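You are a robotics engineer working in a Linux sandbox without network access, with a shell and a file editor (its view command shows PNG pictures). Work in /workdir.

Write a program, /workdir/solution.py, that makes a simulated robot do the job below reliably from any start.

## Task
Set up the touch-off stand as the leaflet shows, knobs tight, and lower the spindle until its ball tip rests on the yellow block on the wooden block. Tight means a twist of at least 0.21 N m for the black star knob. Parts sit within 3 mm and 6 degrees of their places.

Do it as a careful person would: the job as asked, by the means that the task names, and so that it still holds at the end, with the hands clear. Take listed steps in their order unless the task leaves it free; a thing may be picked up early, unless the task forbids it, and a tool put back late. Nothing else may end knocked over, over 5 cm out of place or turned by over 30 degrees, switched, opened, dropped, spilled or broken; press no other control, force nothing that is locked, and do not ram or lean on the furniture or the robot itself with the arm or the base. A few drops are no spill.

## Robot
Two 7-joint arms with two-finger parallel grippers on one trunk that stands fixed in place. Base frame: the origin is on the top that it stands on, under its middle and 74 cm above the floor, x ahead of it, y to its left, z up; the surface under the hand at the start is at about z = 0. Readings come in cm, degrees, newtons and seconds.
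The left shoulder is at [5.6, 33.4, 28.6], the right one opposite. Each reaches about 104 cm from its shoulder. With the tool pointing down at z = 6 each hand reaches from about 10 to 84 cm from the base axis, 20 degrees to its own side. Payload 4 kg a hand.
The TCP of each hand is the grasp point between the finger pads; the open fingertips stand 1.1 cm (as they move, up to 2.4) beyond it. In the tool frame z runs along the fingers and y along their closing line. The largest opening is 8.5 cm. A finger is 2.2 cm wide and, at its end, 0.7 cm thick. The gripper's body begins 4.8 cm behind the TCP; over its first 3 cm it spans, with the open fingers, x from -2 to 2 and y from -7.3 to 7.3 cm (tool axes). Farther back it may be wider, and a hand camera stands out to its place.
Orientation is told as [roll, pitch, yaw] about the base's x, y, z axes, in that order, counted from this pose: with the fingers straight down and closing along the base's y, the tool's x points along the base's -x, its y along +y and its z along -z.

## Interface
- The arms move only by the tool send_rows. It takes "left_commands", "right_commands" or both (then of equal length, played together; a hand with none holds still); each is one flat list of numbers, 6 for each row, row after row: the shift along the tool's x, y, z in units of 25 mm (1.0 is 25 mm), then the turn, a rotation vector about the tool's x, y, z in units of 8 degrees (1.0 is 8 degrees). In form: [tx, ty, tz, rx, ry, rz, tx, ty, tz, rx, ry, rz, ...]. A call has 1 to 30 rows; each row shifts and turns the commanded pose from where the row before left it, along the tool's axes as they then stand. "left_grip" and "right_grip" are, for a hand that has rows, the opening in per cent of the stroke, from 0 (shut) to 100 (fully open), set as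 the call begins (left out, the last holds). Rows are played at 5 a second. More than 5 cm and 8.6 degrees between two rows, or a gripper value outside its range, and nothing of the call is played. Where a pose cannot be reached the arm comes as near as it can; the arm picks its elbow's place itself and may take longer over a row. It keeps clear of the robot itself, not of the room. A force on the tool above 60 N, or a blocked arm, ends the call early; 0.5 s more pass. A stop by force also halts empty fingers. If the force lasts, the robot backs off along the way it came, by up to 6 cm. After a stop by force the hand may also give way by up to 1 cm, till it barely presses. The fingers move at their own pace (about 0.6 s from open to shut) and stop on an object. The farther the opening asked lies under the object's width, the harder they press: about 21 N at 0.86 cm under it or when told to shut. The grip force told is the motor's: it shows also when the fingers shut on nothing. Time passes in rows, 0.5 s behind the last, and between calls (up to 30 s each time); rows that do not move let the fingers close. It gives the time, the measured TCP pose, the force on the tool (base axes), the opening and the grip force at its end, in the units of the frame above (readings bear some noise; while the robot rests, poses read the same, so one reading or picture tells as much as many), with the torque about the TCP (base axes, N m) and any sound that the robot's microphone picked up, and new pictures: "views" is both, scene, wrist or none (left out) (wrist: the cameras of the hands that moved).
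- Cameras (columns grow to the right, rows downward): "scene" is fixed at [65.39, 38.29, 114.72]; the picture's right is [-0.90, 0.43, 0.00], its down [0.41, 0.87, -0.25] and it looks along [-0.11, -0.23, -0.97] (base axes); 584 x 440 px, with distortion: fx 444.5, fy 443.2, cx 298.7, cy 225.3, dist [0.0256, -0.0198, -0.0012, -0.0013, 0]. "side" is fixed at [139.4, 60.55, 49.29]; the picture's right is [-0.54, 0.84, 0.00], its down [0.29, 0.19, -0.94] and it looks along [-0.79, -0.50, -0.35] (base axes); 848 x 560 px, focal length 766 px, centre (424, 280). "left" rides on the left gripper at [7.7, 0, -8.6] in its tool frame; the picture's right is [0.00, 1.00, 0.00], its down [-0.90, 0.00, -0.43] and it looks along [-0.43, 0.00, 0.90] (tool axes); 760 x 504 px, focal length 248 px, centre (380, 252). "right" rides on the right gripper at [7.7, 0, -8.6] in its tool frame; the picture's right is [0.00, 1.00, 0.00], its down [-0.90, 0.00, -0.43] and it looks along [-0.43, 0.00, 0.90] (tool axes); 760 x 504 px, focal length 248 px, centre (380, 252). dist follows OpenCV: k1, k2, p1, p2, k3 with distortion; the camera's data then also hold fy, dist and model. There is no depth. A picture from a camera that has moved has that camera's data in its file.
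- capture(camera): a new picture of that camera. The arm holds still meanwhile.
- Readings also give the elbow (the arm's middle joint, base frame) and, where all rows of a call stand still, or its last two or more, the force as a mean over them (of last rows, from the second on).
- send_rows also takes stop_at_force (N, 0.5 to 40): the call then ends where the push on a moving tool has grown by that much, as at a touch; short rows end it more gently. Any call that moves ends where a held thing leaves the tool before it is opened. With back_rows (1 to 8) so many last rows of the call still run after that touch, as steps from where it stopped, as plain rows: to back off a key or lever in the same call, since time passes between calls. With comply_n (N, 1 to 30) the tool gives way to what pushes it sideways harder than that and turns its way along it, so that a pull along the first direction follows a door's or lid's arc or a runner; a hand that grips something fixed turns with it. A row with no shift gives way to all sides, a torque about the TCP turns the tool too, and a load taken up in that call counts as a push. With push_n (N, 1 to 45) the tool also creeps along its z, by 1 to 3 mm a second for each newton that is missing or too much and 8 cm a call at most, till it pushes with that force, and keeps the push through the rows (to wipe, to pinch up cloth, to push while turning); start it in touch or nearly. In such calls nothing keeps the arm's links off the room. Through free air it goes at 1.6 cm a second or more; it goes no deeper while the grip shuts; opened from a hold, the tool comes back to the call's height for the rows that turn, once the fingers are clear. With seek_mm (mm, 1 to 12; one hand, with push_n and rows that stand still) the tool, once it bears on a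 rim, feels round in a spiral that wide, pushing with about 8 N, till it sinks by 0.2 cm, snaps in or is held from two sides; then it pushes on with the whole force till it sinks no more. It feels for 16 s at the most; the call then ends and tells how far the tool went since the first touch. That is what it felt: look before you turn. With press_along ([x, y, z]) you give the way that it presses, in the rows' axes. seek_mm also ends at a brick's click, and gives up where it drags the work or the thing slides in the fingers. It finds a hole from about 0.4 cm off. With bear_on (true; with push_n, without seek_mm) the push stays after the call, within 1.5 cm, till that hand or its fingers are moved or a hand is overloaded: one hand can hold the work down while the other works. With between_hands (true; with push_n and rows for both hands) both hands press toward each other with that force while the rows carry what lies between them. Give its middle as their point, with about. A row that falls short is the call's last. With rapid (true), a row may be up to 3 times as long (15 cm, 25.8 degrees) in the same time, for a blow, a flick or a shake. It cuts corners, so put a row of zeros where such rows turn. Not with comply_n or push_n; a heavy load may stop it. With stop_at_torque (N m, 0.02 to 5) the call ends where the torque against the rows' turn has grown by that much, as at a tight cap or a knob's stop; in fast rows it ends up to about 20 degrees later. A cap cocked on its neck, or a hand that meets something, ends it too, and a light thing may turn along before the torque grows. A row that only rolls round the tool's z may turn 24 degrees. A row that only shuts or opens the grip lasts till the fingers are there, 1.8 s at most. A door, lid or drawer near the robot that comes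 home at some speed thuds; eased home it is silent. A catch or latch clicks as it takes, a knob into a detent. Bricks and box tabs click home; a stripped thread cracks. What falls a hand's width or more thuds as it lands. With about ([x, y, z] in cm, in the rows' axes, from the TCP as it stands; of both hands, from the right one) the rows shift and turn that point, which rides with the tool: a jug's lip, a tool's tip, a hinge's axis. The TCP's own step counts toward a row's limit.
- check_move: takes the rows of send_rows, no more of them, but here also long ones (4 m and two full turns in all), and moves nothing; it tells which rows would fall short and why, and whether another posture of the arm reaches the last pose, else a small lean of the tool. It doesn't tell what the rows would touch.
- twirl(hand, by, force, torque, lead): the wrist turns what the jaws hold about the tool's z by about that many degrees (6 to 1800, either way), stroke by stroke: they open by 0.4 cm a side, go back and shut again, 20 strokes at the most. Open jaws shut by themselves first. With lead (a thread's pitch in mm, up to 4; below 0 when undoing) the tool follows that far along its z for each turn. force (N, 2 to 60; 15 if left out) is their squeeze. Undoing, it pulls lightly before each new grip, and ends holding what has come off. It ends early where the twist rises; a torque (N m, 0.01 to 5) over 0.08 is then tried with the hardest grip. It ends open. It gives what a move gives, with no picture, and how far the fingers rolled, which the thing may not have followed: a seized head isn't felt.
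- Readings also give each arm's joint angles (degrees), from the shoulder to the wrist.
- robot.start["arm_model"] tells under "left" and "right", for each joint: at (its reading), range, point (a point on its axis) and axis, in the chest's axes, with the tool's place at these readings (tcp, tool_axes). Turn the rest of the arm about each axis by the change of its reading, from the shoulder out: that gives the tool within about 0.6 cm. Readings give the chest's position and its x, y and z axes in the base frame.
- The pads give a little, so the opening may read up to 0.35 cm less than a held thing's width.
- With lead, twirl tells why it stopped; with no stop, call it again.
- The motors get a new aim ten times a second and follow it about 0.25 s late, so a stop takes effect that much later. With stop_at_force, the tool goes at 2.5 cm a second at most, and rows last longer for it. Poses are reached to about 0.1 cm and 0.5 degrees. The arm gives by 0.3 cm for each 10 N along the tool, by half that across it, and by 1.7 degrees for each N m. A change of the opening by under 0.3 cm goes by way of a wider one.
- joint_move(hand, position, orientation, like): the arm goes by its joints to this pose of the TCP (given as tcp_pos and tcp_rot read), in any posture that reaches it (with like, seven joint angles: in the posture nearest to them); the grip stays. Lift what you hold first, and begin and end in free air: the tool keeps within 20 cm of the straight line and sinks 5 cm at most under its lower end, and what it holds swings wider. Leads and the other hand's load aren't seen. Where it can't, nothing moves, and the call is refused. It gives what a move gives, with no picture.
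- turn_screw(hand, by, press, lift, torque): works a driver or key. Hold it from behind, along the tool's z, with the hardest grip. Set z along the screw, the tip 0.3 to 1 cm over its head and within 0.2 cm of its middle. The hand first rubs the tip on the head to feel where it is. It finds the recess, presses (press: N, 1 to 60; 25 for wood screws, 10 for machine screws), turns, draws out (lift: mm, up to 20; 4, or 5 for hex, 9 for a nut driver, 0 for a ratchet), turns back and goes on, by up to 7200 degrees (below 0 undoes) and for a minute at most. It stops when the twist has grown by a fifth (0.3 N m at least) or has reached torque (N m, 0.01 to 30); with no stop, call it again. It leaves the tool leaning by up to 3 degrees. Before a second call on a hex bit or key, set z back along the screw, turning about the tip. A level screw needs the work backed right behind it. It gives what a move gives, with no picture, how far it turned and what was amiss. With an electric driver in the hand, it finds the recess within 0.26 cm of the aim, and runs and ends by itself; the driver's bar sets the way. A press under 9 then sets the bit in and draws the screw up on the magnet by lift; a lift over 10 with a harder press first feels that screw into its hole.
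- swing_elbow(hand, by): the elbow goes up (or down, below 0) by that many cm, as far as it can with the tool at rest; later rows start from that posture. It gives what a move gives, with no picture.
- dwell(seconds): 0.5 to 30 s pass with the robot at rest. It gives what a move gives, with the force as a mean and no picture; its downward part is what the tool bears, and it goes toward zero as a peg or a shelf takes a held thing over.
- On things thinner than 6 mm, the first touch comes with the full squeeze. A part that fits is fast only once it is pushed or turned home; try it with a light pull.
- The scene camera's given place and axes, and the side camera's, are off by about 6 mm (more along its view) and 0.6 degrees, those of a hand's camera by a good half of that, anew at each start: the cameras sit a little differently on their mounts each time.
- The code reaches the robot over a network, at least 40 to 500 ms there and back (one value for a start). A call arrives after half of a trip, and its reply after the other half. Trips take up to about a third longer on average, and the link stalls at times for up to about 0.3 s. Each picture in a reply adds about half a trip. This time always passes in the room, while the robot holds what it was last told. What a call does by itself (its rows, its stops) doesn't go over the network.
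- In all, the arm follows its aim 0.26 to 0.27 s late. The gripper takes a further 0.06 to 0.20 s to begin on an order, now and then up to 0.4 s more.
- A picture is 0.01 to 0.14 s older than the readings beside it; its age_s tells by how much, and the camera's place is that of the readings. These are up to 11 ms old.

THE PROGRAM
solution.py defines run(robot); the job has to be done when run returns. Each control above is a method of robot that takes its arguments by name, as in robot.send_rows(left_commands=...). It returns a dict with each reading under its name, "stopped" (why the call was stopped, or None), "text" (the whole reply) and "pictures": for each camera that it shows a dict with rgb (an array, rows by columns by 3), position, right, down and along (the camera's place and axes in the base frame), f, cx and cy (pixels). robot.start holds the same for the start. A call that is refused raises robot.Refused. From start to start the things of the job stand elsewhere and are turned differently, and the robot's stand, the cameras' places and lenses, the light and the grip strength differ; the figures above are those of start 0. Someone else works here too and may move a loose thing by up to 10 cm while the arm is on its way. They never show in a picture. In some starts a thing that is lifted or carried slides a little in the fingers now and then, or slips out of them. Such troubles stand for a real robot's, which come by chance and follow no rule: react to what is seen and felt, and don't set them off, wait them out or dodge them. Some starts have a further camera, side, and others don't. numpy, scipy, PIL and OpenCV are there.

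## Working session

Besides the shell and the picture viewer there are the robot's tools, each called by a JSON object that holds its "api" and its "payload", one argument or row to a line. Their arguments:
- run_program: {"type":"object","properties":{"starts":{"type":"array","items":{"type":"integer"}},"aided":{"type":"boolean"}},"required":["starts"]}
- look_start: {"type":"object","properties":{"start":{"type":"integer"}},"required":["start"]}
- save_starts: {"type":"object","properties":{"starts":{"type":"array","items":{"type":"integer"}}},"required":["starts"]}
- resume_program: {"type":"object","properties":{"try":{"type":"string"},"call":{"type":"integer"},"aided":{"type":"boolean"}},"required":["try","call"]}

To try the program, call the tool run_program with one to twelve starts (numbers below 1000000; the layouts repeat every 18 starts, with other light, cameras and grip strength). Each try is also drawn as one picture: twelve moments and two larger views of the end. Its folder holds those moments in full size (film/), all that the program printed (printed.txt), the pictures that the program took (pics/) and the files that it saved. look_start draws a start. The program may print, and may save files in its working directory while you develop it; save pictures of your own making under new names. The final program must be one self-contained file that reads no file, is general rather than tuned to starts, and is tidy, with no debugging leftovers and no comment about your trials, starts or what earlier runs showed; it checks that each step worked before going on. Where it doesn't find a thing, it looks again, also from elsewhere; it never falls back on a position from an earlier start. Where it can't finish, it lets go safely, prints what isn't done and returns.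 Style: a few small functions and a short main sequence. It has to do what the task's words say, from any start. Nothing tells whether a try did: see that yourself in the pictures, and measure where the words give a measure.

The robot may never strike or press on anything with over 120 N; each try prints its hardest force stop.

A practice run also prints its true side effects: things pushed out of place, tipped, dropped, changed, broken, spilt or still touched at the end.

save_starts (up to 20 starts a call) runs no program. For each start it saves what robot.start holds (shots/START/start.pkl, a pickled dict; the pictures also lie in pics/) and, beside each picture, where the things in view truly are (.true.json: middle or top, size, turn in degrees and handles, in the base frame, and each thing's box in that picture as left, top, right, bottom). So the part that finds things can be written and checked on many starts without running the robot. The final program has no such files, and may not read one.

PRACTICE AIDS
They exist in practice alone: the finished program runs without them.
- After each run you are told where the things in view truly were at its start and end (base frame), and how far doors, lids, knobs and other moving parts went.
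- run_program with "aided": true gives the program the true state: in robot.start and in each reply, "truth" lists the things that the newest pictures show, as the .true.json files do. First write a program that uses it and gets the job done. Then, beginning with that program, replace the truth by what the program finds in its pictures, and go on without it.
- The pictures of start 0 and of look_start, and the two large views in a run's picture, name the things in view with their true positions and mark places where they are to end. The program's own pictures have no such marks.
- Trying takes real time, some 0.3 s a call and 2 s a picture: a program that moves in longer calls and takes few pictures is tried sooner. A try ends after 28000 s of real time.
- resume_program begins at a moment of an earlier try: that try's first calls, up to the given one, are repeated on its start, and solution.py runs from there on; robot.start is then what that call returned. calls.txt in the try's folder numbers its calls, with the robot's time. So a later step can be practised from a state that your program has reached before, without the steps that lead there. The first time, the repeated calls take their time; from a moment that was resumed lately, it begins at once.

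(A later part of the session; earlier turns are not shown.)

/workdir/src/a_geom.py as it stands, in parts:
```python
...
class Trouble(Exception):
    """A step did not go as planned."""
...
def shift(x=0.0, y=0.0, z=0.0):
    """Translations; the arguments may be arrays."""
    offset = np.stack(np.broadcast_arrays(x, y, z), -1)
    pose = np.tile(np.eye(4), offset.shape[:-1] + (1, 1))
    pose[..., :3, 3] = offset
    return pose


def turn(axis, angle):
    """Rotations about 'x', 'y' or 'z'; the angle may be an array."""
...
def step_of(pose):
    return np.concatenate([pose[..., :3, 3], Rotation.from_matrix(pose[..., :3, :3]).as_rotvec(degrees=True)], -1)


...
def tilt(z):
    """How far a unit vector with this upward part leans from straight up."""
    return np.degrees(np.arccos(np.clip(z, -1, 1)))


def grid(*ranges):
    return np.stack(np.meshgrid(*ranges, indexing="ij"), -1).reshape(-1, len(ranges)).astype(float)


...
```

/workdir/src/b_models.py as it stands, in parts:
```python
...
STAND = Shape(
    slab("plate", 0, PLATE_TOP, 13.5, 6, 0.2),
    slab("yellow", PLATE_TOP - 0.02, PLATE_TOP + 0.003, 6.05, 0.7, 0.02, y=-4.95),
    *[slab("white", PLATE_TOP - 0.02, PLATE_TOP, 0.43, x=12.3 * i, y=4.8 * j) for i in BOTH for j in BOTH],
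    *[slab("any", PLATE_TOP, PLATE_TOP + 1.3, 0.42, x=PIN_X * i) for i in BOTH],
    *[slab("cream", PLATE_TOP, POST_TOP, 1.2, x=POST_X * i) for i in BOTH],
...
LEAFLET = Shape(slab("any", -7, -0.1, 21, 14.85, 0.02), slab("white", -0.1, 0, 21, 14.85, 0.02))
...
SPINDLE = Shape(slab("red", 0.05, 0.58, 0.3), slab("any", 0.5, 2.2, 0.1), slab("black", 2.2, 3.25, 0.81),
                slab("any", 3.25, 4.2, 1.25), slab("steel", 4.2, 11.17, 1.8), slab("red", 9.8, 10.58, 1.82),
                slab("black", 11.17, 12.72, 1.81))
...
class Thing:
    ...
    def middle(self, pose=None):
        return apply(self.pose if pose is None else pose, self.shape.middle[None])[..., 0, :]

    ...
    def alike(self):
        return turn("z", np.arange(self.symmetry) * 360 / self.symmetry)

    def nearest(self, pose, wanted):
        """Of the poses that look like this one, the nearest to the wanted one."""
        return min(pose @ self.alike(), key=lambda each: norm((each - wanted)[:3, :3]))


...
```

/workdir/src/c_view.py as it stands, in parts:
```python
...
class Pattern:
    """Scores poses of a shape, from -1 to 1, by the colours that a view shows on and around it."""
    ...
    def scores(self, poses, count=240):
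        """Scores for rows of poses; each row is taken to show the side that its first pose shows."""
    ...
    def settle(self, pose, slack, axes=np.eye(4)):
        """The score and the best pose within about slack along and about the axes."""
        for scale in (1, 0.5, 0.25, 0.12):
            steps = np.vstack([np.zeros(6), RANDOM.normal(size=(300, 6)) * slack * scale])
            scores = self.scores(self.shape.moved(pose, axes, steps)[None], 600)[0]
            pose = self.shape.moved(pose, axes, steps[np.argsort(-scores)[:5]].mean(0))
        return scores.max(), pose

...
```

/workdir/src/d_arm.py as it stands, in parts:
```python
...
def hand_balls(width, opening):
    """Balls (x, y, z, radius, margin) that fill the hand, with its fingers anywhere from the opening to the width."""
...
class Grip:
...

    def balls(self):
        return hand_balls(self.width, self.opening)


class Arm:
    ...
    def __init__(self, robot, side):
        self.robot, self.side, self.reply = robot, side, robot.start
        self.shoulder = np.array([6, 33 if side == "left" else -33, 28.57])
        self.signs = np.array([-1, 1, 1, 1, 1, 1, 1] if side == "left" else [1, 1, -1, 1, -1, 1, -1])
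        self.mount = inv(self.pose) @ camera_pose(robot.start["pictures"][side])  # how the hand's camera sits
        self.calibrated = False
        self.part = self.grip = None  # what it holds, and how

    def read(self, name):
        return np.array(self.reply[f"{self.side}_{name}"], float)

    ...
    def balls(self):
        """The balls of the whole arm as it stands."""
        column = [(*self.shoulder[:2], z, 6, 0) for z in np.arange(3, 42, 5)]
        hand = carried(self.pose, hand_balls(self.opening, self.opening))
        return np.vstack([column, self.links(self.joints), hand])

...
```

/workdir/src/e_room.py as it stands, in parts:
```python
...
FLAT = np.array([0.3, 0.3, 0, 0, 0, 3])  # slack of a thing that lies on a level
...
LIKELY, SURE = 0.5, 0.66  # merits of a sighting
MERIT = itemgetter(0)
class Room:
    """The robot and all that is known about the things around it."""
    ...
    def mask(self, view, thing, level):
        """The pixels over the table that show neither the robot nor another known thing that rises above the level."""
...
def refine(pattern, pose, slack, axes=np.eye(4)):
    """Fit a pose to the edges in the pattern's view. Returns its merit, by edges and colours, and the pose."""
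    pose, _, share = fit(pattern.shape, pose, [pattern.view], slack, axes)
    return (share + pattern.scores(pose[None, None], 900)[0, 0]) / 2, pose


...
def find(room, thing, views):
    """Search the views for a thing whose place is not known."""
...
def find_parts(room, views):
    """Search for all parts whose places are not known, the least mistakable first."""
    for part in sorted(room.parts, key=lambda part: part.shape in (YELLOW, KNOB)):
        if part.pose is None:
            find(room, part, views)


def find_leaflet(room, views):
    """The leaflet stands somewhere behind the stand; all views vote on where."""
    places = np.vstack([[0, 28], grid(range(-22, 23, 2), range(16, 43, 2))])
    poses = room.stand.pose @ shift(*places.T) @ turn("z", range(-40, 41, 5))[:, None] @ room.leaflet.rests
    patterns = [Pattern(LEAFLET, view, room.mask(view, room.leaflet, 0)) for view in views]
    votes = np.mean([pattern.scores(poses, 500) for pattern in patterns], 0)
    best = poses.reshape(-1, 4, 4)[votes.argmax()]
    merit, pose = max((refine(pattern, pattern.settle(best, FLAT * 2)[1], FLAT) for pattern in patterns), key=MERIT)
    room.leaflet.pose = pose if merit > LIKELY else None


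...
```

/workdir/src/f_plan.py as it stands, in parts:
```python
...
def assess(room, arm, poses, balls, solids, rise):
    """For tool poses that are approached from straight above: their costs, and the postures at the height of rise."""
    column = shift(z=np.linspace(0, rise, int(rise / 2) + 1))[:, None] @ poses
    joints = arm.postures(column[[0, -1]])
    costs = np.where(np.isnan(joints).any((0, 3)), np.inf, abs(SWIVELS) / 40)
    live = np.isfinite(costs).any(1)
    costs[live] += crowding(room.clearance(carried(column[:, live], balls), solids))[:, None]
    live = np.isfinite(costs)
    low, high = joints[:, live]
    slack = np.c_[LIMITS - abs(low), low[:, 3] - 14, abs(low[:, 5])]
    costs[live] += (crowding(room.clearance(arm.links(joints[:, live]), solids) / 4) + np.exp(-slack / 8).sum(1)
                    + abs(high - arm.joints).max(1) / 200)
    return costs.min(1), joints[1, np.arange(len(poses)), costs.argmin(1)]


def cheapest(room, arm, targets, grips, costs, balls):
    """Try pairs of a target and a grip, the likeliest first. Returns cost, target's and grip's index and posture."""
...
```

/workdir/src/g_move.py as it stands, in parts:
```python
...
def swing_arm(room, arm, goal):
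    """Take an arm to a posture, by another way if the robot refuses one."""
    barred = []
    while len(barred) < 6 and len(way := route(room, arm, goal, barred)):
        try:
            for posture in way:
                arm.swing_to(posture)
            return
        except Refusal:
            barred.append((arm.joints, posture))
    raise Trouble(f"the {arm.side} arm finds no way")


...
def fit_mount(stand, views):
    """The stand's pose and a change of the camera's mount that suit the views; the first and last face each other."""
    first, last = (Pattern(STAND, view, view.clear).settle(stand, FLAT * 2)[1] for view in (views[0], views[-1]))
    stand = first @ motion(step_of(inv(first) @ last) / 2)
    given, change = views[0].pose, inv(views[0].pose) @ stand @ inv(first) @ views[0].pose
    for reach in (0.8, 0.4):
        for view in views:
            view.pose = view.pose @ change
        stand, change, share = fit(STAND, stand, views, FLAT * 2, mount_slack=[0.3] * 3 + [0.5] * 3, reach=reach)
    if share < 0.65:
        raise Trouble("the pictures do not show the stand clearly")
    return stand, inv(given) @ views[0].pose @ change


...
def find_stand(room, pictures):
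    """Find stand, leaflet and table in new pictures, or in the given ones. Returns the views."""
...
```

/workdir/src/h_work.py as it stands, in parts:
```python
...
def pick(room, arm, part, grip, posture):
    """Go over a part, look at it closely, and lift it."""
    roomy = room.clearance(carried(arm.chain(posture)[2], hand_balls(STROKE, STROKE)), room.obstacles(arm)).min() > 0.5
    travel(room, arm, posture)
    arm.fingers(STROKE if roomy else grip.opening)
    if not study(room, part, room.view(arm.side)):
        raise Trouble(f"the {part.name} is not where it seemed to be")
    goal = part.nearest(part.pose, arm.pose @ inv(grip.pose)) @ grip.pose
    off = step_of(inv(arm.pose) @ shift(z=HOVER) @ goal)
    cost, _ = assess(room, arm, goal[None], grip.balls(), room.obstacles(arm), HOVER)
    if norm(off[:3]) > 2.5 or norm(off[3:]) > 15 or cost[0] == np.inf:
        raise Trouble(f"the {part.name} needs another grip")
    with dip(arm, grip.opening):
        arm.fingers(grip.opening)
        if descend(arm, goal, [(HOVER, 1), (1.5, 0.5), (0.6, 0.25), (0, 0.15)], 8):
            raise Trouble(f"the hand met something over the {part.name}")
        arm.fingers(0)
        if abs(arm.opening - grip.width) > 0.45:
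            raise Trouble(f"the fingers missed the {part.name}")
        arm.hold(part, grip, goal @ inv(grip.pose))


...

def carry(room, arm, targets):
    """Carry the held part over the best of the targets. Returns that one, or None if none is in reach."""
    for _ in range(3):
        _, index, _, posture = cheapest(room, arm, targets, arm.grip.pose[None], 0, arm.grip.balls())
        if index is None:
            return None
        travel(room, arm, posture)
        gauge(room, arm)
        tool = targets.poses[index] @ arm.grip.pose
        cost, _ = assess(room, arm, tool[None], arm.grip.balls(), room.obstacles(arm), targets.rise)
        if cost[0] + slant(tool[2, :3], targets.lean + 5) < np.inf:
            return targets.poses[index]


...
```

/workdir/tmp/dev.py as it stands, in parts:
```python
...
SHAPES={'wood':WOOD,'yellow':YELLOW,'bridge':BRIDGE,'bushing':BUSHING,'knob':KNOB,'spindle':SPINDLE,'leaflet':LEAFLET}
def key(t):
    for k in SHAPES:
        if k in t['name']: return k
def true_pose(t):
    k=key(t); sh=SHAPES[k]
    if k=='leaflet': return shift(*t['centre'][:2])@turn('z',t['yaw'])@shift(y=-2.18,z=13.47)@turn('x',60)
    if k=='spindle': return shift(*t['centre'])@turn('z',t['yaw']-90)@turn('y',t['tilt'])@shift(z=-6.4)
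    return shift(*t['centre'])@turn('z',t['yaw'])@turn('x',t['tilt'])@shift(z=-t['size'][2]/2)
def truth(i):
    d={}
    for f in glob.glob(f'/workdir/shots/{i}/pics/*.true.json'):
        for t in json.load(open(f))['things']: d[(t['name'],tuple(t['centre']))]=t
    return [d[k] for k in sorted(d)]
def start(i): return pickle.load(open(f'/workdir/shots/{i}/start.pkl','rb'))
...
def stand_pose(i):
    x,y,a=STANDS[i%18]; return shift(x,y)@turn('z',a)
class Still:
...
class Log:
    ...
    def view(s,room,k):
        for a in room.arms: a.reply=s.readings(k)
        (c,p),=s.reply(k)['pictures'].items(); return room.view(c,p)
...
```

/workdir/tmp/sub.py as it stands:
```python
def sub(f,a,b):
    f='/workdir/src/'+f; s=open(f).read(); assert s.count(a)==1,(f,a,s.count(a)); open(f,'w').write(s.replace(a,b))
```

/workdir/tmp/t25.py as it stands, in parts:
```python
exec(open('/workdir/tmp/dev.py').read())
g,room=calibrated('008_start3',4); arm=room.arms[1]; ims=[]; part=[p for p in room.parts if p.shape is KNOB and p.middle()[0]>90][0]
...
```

View /workdir/tmp/a.png

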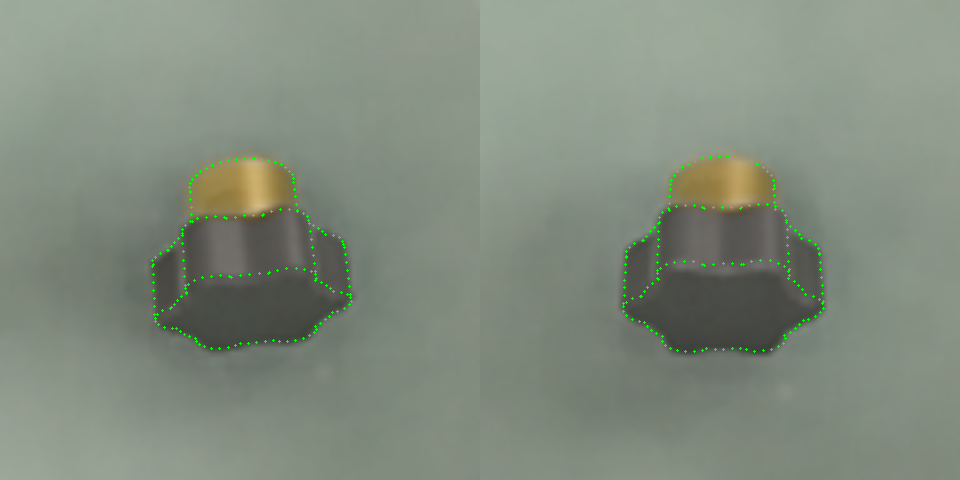

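```bash
cd /workdir; export OMP_NUM_THREADS=1 OPENBLAS_NUM_THREADS=1; cat > tmp/e1.py <<'E'
exec(open('/workdir/tmp/sub.py').read())
# stand direction by the leaflet
sub('e_room.py','''    """The leaflet stands somewhere behind the stand; all views vote on where."""
    places = np.vstack([[0, 28], grid(range(-22, 23, 2), range(16, 43, 2))])
    poses = room.stand.pose @ shift(*places.T) @ turn("z", range(-40, 41, 5))[:, None] @ room.leaflet.rests
    patterns = [Pattern(LEAFLET, view, room.mask(view, room.leaflet, 0)) for view in views]
    votes = np.mean([pattern.scores(poses, 500) for pattern in patterns], 0)
    best = poses.reshape(-1, 4, 4)[votes.argmax()]
    merit, pose = max((refine(pattern, pattern.settle(best, FLAT * 2)[1], FLAT) for pattern in patterns), key=MERIT)
    room.leaflet.pose = pose if merit > LIKELY else None
''','''    """The leaflet stands somewhere behind the stand, and so tells which side its back is; all views vote on where."""
    places = np.vstack([[0, 28], grid(range(-22, 23, 2), range(16, 43, 2))])
    stands = room.stand.pose @ room.stand.alike()
    poses = np.vstack([stand @ shift(*places.T) @ turn("z", range(-40, 41, 5))[:, None] for stand in stands])
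    poses = poses @ room.leaflet.rests
    patterns = [Pattern(LEAFLET, view, room.mask(view, room.leaflet, 0)) for view in views]
    votes = np.mean([pattern.scores(poses, 500) for pattern in patterns], 0)
    best, room.stand.pose = poses.reshape(-1, 4, 4)[votes.argmax()], stands[votes.argmax() * 2 // votes.size]
    merit, pose = max((refine(pattern, pattern.settle(best, FLAT * 2)[1], FLAT) for pattern in patterns), key=MERIT)
    room.leaflet.pose = pose if merit > LIKELY else None
''')
# shunned postures, twisted wrist
sub('d_arm.py','''        self.calibrated = False
''','''        self.calibrated = False
        self.shunned = []  # postures that it found no way to
''')
sub('f_plan.py','''                    + abs(high - arm.joints).max(1) / 200)
''','''                    + abs(high - arm.joints).max(1) / 200 + (high[:, 4] / 80) ** 2
                    + 9 * sum(abs(high - posture).max(1) < 15 for posture in arm.shunned))
''')
sub('g_move.py','''    while len(barred) < 6 and''','''    while len(barred) < 3 and''')
sub('g_move.py','''    raise Trouble(f"the {arm.side} arm finds no way")''','''    arm.shunned.append(goal)
    raise Trouble(f"the {arm.side} arm finds no way")''')
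# ease
sub('h_work.py','''def carry(room, arm, targets):
    """Carry the held part over the best of the targets. Returns that one, or None if none is in reach."""
    for _ in range(3):
        _, index, _, posture = cheapest(room, arm, targets, arm.grip.pose[None], 0, arm.grip.balls())
''','''def carry(room, arm, targets, ease=0.15):
    """Carry the held part over the best of the targets. Returns that one, or None if none is in reach."""
    for _ in range(3):
        _, index, _, posture = cheapest(room, arm, targets, arm.grip.pose[None], 0, arm.grip.balls(ease))
''')
sub('h_work.py','''assess(room, arm, tool[None], arm.grip.balls(), room''','''assess(room, arm, tool[None], arm.grip.balls(ease), room''')
sub('h_work.py','''goal[None], grip.balls(), room''','''goal[None], grip.balls(0.1), room''')
sub('d_arm.py','''    def balls(self):
        return hand_balls(self.width, self.opening)
''','''    def balls(self, ease=0.0):
        """The hand's balls, with their margins eased by so much."""
        return hand_balls(self.width, self.opening) - [0, 0, 0, 0, ease]
''')
E
python3 tmp/e1.py
cat > tmp/t27.py <<'E'
exec(open('/workdir/tmp/dev.py').read())
for i in map(int,sys.argv[1:]):
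    t0=time.time()
    room=Room(Still(i)); pics=room.robot.start['pictures']
    if i>=18 and i%2 and 'side' in room.cameras: room.cameras.remove('side')
    try: views=find_stand(room,pics)
    except Exception as e: print(i,'FAILED',repr(e)); continue
    T=truth(i)
    e=(room.leaflet.pose-true_pose([t for t in T if key(t)=='leaflet'][0]))[:2,[3,0]].T.ravel().round(2)
    print(i,'stand',step_of(inv(stand_pose(i))@room.stand.pose)[[0,1,5]].round(1),'table',room.table[:,:2].ravel(),'leaflet',e,'t',round(time.time()-t0),end=' ')
    find_parts(room,views[:2]); find_parts(room,views)
    for th in room.parts:
        if th.pose is None: print(th.name[:4],'MISS',end=' '); continue
        t=min([t for t in T if SHAPES[key(t)] is th.shape],key=lambda t:norm(th.middle(true_pose(t))-th.middle())); d=norm(th.middle(true_pose(t))-th.middle()); ang=tilt(true_pose(t)[:3,2]@th.pose[:3,2])
        if th.shape is SPINDLE: ang=min(ang,180-ang)
        if d>3 or ang>25: print(th.name[:4],'WRONG',th.middle().round(),round(ang),end=' ')
    print(round(time.time()-t0),flush=True)
E
(timeout 560 python3 tmp/t27.py $(seq 0 11) > tmp/o1.txt 2>&1 &) ; timeout 560 python3 tmp/t27.py $(seq 12 23) > tmp/o2.txt 2>&1; sleep 10; cat tmp/o1.txt tmp/o2.txt
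```

```text
0 stand [  0.7  -0.3 179.7] table [-14. -44. 119.  43.] leaflet [-19.45  67.35   1.99  -0.16] t 11 64
1 stand [0.2 0.1 0.1] table [-14. -43. 119.  43.] leaflet [-0.47  0.54 -0.    0.  ] t 7 bush WRONG [82. 26.  2.] 80 58
2 stand [-0.2 -0.4 -0.2] table [-14. -43. 120.  42.] leaflet [0.55 0.35 0.   0.  ] t 8 55
3 stand [-0.4 -0.2  0.3] table [ -9. -44. 124.  42.] leaflet [ 0.49 -0.87 -0.    0.01] t 8 spin WRONG [ 73. -20.   2.] 1 48
4 stand [ 0.1 -0.3 -0.3] table [-13. -42. 123.  43.] leaflet [ 0.54 -0.88 -0.    0.01] t 7 47
5 stand [ 0.3 -0.3 -0.1] table [-14. -43. 121.  44.] leaflet [-0.47 -1.31  0.   -0.04] t 8 56
6 stand [0.2 0.4 0.3] table [-10. -43. 124.  43.] leaflet [-0.52  1.07 -0.   -0.01] t 10 71
7 stand [ 0.1  0.1 -0.3] table [-14. -43. 123.  44.] leaflet [0.89 0.76 0.   0.02] t 8 seco MISS 62
12 stand [-0.3 -0.2 -0.2] table [-14. -43. 119.  43.] leaflet [0.87 1.43 0.   0.01] t 9 62
13 stand [-0.1  0.4 -0.1] table [-12. -60.  77.  79.] leaflet [-0.34  0.68  0.    0.  ] t 9 seco WRONG [ 70. -30.   1.] 0 bush WRONG [25. 45.  2.] 80 32
14 stand [-0.1  0.2 -0.4] table [ -6. -74.  77.  65.] leaflet [ 0.18  0.3  -0.01  0.  ] t 7 23
15 stand [ 0.3  0.8 -0.5] table [ -8. -63.  78.  75.] leaflet [-0.2  -0.44 -0.    0.  ] t 10 seco WRONG [ 24. -27.   1.] 0 33
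16 stand [ 0.   0.5 -0.3] table [ -9.   -45.   116.    41.06] leaflet [ 0.09 -0.47 -0.01 -0.05] t 9 53
17 stand [   0.2    0.2 -179.8] table [-14.  -43.  109.9  42. ] leaflet [13.27 67.65  1.98 -0.21] t 7 seco WRONG [99. 11.  1.] 0 28
18 FAILED AttributeError("'Still' object has no attribute 'Refused'")
19 stand [-0.1 -0.1 -0.3] table [-14. -43. 120.  41.] leaflet [ 1.67 -2.72  0.02 -0.14] t 7 firs MISS seco WRONG [73. 22.  1.] 0 58
20 stand [  -0.2    0.4 -179.4] table [-14. -43. 117.  42.] leaflet [-16.36  64.13   2.    -0.05] t 8 seco WRONG [ 37. -14.   1.] 0 34
21 stand [-0.5  0.3 -0.4] table [  7. -42. 124.  42.] leaflet [-0.49 -0.45 -0.    0.01] t 10 50
22 stand [0.4 0.1 0.1] table [ -9. -44. 124.  45.] leaflet [ 0.74 -0.12 -0.01  0.04] t 12 seco WRONG [99. -1.  1.] 0 61
23 stand [ 0.5  0.4 -0.2] table [-12. -42. 119.  43.] leaflet [ 0.45 -0.65 -0.    0.02] t 7 46
```

```bash
cd /workdir; export OMP_NUM_THREADS=1 OPENBLAS_NUM_THREADS=1; pkill -f t27.py; cat > tmp/e2.py <<'E'
exec(open('/workdir/tmp/sub.py').read())
sub('e_room.py','''    """The leaflet stands somewhere behind the stand, and so tells which side its back is; all views vote on where."""
    places = np.vstack([[0, 28], grid(range(-22, 23, 2), range(16, 43, 2))])
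    stands = room.stand.pose @ room.stand.alike()
    poses = np.vstack([stand @ shift(*places.T) @ turn("z", range(-40, 41, 5))[:, None] for stand in stands])
    poses = poses @ room.leaflet.rests
''','''    """The leaflet stands somewhere behind the stand; all views vote on where."""
    places = np.vstack([[0, 28], grid(range(-22, 23, 2), range(16, 43, 2))])
    poses = room.stand.pose @ shift(*places.T) @ turn("z", range(-40, 41, 5))[:, None] @ room.leaflet.rests
''')
sub('e_room.py','''    best, room.stand.pose = poses.reshape(-1, 4, 4)[votes.argmax()], stands[votes.argmax() * 2 // votes.size]
''','''    best = poses.reshape(-1, 4, 4)[votes.argmax()]
''')
E
python3 tmp/e2.py
cat > tmp/t28.py <<'E'
exec(open('/workdir/tmp/dev.py').read())
for i in map(int,sys.argv[1:]):
    t0=time.time()
    room=Room(Still(i)); pics=room.robot.start['pictures']
    views=[room.view(c,pics[c]) for c in room.cameras]
    find(room,room.stand,views); P=room.stand.nearest(room.stand.pose,stand_pose(i)); ok=norm(P-room.stand.pose)<.1
    pats=[Pattern(STAND,v,v.clear) for v in views]
    a=np.array([[p.settle(Q,FLAT*2)[0] for p in pats] for Q in P@room.stand.alike()])
    room.stand.pose=P; M=[]; _r=refine
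    def refine(*a): r=_r(*a); M.append(round(float(r[0]),2)); return r
    find_leaflet(room,views); refine=_r
    e=None if room.leaflet.pose is None else (room.leaflet.pose-true_pose([t for t in truth(i) if key(t)=='leaflet'][0]))[:2,[3,0]].T.ravel().round(2)
    print(i,ok,a[0]-a[1],M,e,round(time.time()-t0),flush=True)
E
(timeout 560 python3 tmp/t28.py $(seq 0 18) > tmp/o1.txt 2>&1 &) ; timeout 560 python3 tmp/t28.py $(seq 19 35) 44 62 > tmp/o2.txt 2>&1; sleep 5; cat tmp/o1.txt tmp/o2.txt; python3 -c "
exec(open('/workdir/tmp/dev.py').read())
for t in truth(3): print(t)"
```

```text
0 True [0.1  0.08 0.13 0.06] [0.64, 0.56, 0.59, 0.63] [-0.61  1.48  0.    0.01] 7
1 True [0.11 0.09 0.03 0.05] [0.61, 0.53, 0.65, 0.7] [-0.46  0.55 -0.    0.  ] 8
2 True [0.15 0.08 0.12 0.03] [0.6, 0.63, 0.82, 0.58] [0.55 0.36 0.   0.  ] 6
3 False [0.01 0.03 0.11 0.06] [0.56, 0.69, 0.69, 0.68] [ 0.43 -0.3  -0.    0.01] 7
4 True [0.08 0.09 0.09 0.06] [0.33, 0.5, 0.71, 0.62] [ 0.54 -0.88 -0.    0.01] 8
5 True [0.09 0.13 0.12 0.06] [0.46, 0.58, 0.55, 0.5] [-0.11 -1.45  0.   -0.05] 7
6 True [0.11 0.06 0.12 0.12] [0.54, 0.62, 0.76, 0.61] [-0.64  0.68 -0.   -0.03] 7
7 True [0.1  0.08 0.1  0.04] [0.56, 0.58, 0.61, 0.74] [0.29 0.6  0.   0.01] 7
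8 True [-0.02  0.08  0.1   0.03] [0.48, 0.51, 0.61, 0.57] [ 0.17 -1.18 -0.   -0.02] 8
9 True [0.04 0.16 0.12 0.08] [0.5, 0.49, 0.6, 0.43] [-1.62  0.61 -0.02 -0.  ] 7
10 True [0.14 0.08 0.11 0.06] [0.71, 0.58, 0.65, 0.57] [0.11 0.55 0.   0.02] 7
11 True [0.02 0.02 0.12 0.04] [0.51, 0.37, 0.62, 0.56] [ 0.01  0.46 -0.01  0.  ] 7
12 True [0.05 0.07 0.13 0.04] [0.6, 0.4, 0.65, 0.64] [-0.55  0.9  -0.   -0.01] 7
13 True [0.12 0.12 0.13 0.1 ] [0.5, 0.54, 0.84, 0.46] [-0.34  0.68  0.    0.  ] 7
14 True [-0.    0.12  0.12  0.08] [0.4, 0.56, 0.81, 0.55] [ 0.17  0.3  -0.01  0.  ] 8
15 True [-0.01  0.03  0.12  0.13] [0.5, 0.69, 0.77, 0.5] [-0.19 -0.44 -0.    0.  ] 9
16 True [0.07 0.06 0.09 0.03] [0.42, 0.65, 0.57, 0.69] [-0.24 -1.61  0.    0.01] 7
17 True [0.14 0.09 0.13 0.07] [0.42, 0.61, 0.74, 0.64] [0.42 1.33 0.   0.  ] 7
18 False [0.09 0.09 0.14 0.02] [0.56, 0.55, 0.59, 0.46] [-0.1   0.47 -0.   -0.01] 7
19 True [ 0.08  0.06  0.07 -0.  ] [0.59, 0.58, 0.69, 0.52] [ 0.71 -0.74  0.   -0.02] 8
20 True [0.11 0.07 0.12 0.04] [0.58, 0.54, 0.67, 0.5] [ 0.04 -0.5  -0.   -0.  ] 7
21 True [0.06 0.02 0.11 0.05] [0.47, 0.53, 0.82, 0.67] [-0.5  -0.67 -0.    0.  ] 8
22 True [0.09 0.09 0.13 0.07] [0.52, 0.58, 0.75, 0.7] [ 0.68  0.09 -0.01  0.03] 5
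23 True [0.04 0.05 0.12 0.04] [0.68, 0.47, 0.7, 0.45] [ 0.45 -0.63 -0.    0.02] 7
24 True [0.11 0.09 0.12 0.1 ] [0.45, 0.69, 0.84, 0.56] [ 0.2  -0.46 -0.   -0.  ] 7
25 True [0.12 0.09 0.13 0.07] [0.43, 0.48, 0.74, 0.77] [ 0.7   1.77 -0.   -0.  ] 7
26 True [0.09 0.06 0.1  0.07] [0.43, 0.51, 0.75, 0.55] [ 1.12 -0.53  0.    0.02] 7
27 True [0.11 0.1  0.13 0.08] [0.56, 0.54, 0.82, 0.52] [ 0.37  0.13 -0.   -0.  ] 7
28 True [0.11 0.1  0.1  0.09] [0.72, 0.45, 0.7, 0.61] [-0.23  1.22  0.    0.02] 8
29 True [0.1  0.11 0.1  0.01] [0.6, 0.57, 0.69, 0.55] [ 0.81  1.73  0.04 -0.  ] 7
30 True [0.12 0.09 0.12 0.02] [0.67, 0.39, 0.71, 0.55] [-0.33  0.95 -0.   -0.03] 7
31 True [0.13 0.12 0.1  0.06] [0.49, 0.62, 0.78, 0.66] [-0.   -0.22  0.01  0.  ] 7
32 True [0.02 0.11 0.11 0.04] [0.4, 0.61, 0.58, 0.53] [-0.05 -0.5  -0.    0.  ] 7
33 True [0.11 0.09 0.1  0.06] [0.5, 0.42, 0.71, 0.53] [ 0.8   0.45  0.01 -0.  ] 7
34 True [0.11 0.07 0.11 0.08] [0.6, 0.59, 0.86, 0.51] [-0.19  0.64  0.    0.01] 7
35 True [0.03 0.11 0.12 0.02] [0.42, 0.41, 0.53, 0.51] [1.79 0.32 0.   0.02] 7
44 True [0.13 0.07 0.13 0.05] [0.46, 0.49, 0.69, 0.46] [ 0.54 -1.1  -0.01 -0.03] 7
62 True [0.04 0.08 0.11 0.02] [0.5, 0.49, 0.58, 0.6] [-0.01 -1.23 -0.   -0.01] 8
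{'name': 'bench spindle', 'centre': [68.5, -19.2, 1.8], 'size': [3.7, 3.7, 12.8], 'yaw': 86.0, 'tilt': 90, 'foot_top_z': [-0.1, 3.7]}
{'name': 'black star knob', 'centre': [65.0, 1.2, 1.2], 'size': [3.2, 3.0, 2.4], 'yaw': -3.0, 'tilt': 0, 'foot_top_z': [0.0, 2.4], 'box': [337, 306, 351, 322]}
{'name': 'black star knob', 'centre': [96.4, 0.3, 1.2], 'size': [3.2, 3.0, 2.4], 'yaw': -19.0, 'tilt': 0, 'foot_top_z': [0.0, 2.4], 'box': [343, 397, 355, 411]}
{'name': 'blue bridge', 'centre': [29.3, -8.9, 0.8], 'size': [20.6, 5.4, 1.6], 'yaw': 98.0, 'tilt': 0, 'foot_top_z': [0.0, 1.6], 'box': [197, 104, 335, 161]}
{'name': 'brass guide bushing', 'centre': [58.6, -24.1, 1.6], 'size': [5.1, 5.1, 3.1], 'yaw': -4.0, 'tilt': 0, 'foot_top_z': [0.0, 3.1], 'box': [204, 278, 235, 304]}
{'name': 'small wooden block', 'centre': [53.7, -32.7, 2.1], 'size': [12.0, 5.4, 4.1], 'yaw': -176.0, 'tilt': 0, 'foot_top_z': [0.0, 4.1], 'box': [132, 238, 201, 302]}
{'name': 'touch-off leaflet', 'centre': [58.9, 16.6, 13.3], 'size': [42.0, 19.3, 26.5], 'yaw': 2.0, 'tilt': 0, 'foot_top_z': [0.0, 26.5], 'box': [363, 184, 531, 452]}
{'name': 'yellow setting block', 'centre': [54.2, 1.3, 1.2], 'size': [6.0, 4.0, 2.4], 'yaw': -14.0, 'tilt': 0, 'foot_top_z': [0.0, 2.4], 'box': [330, 253, 354, 285]}
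```

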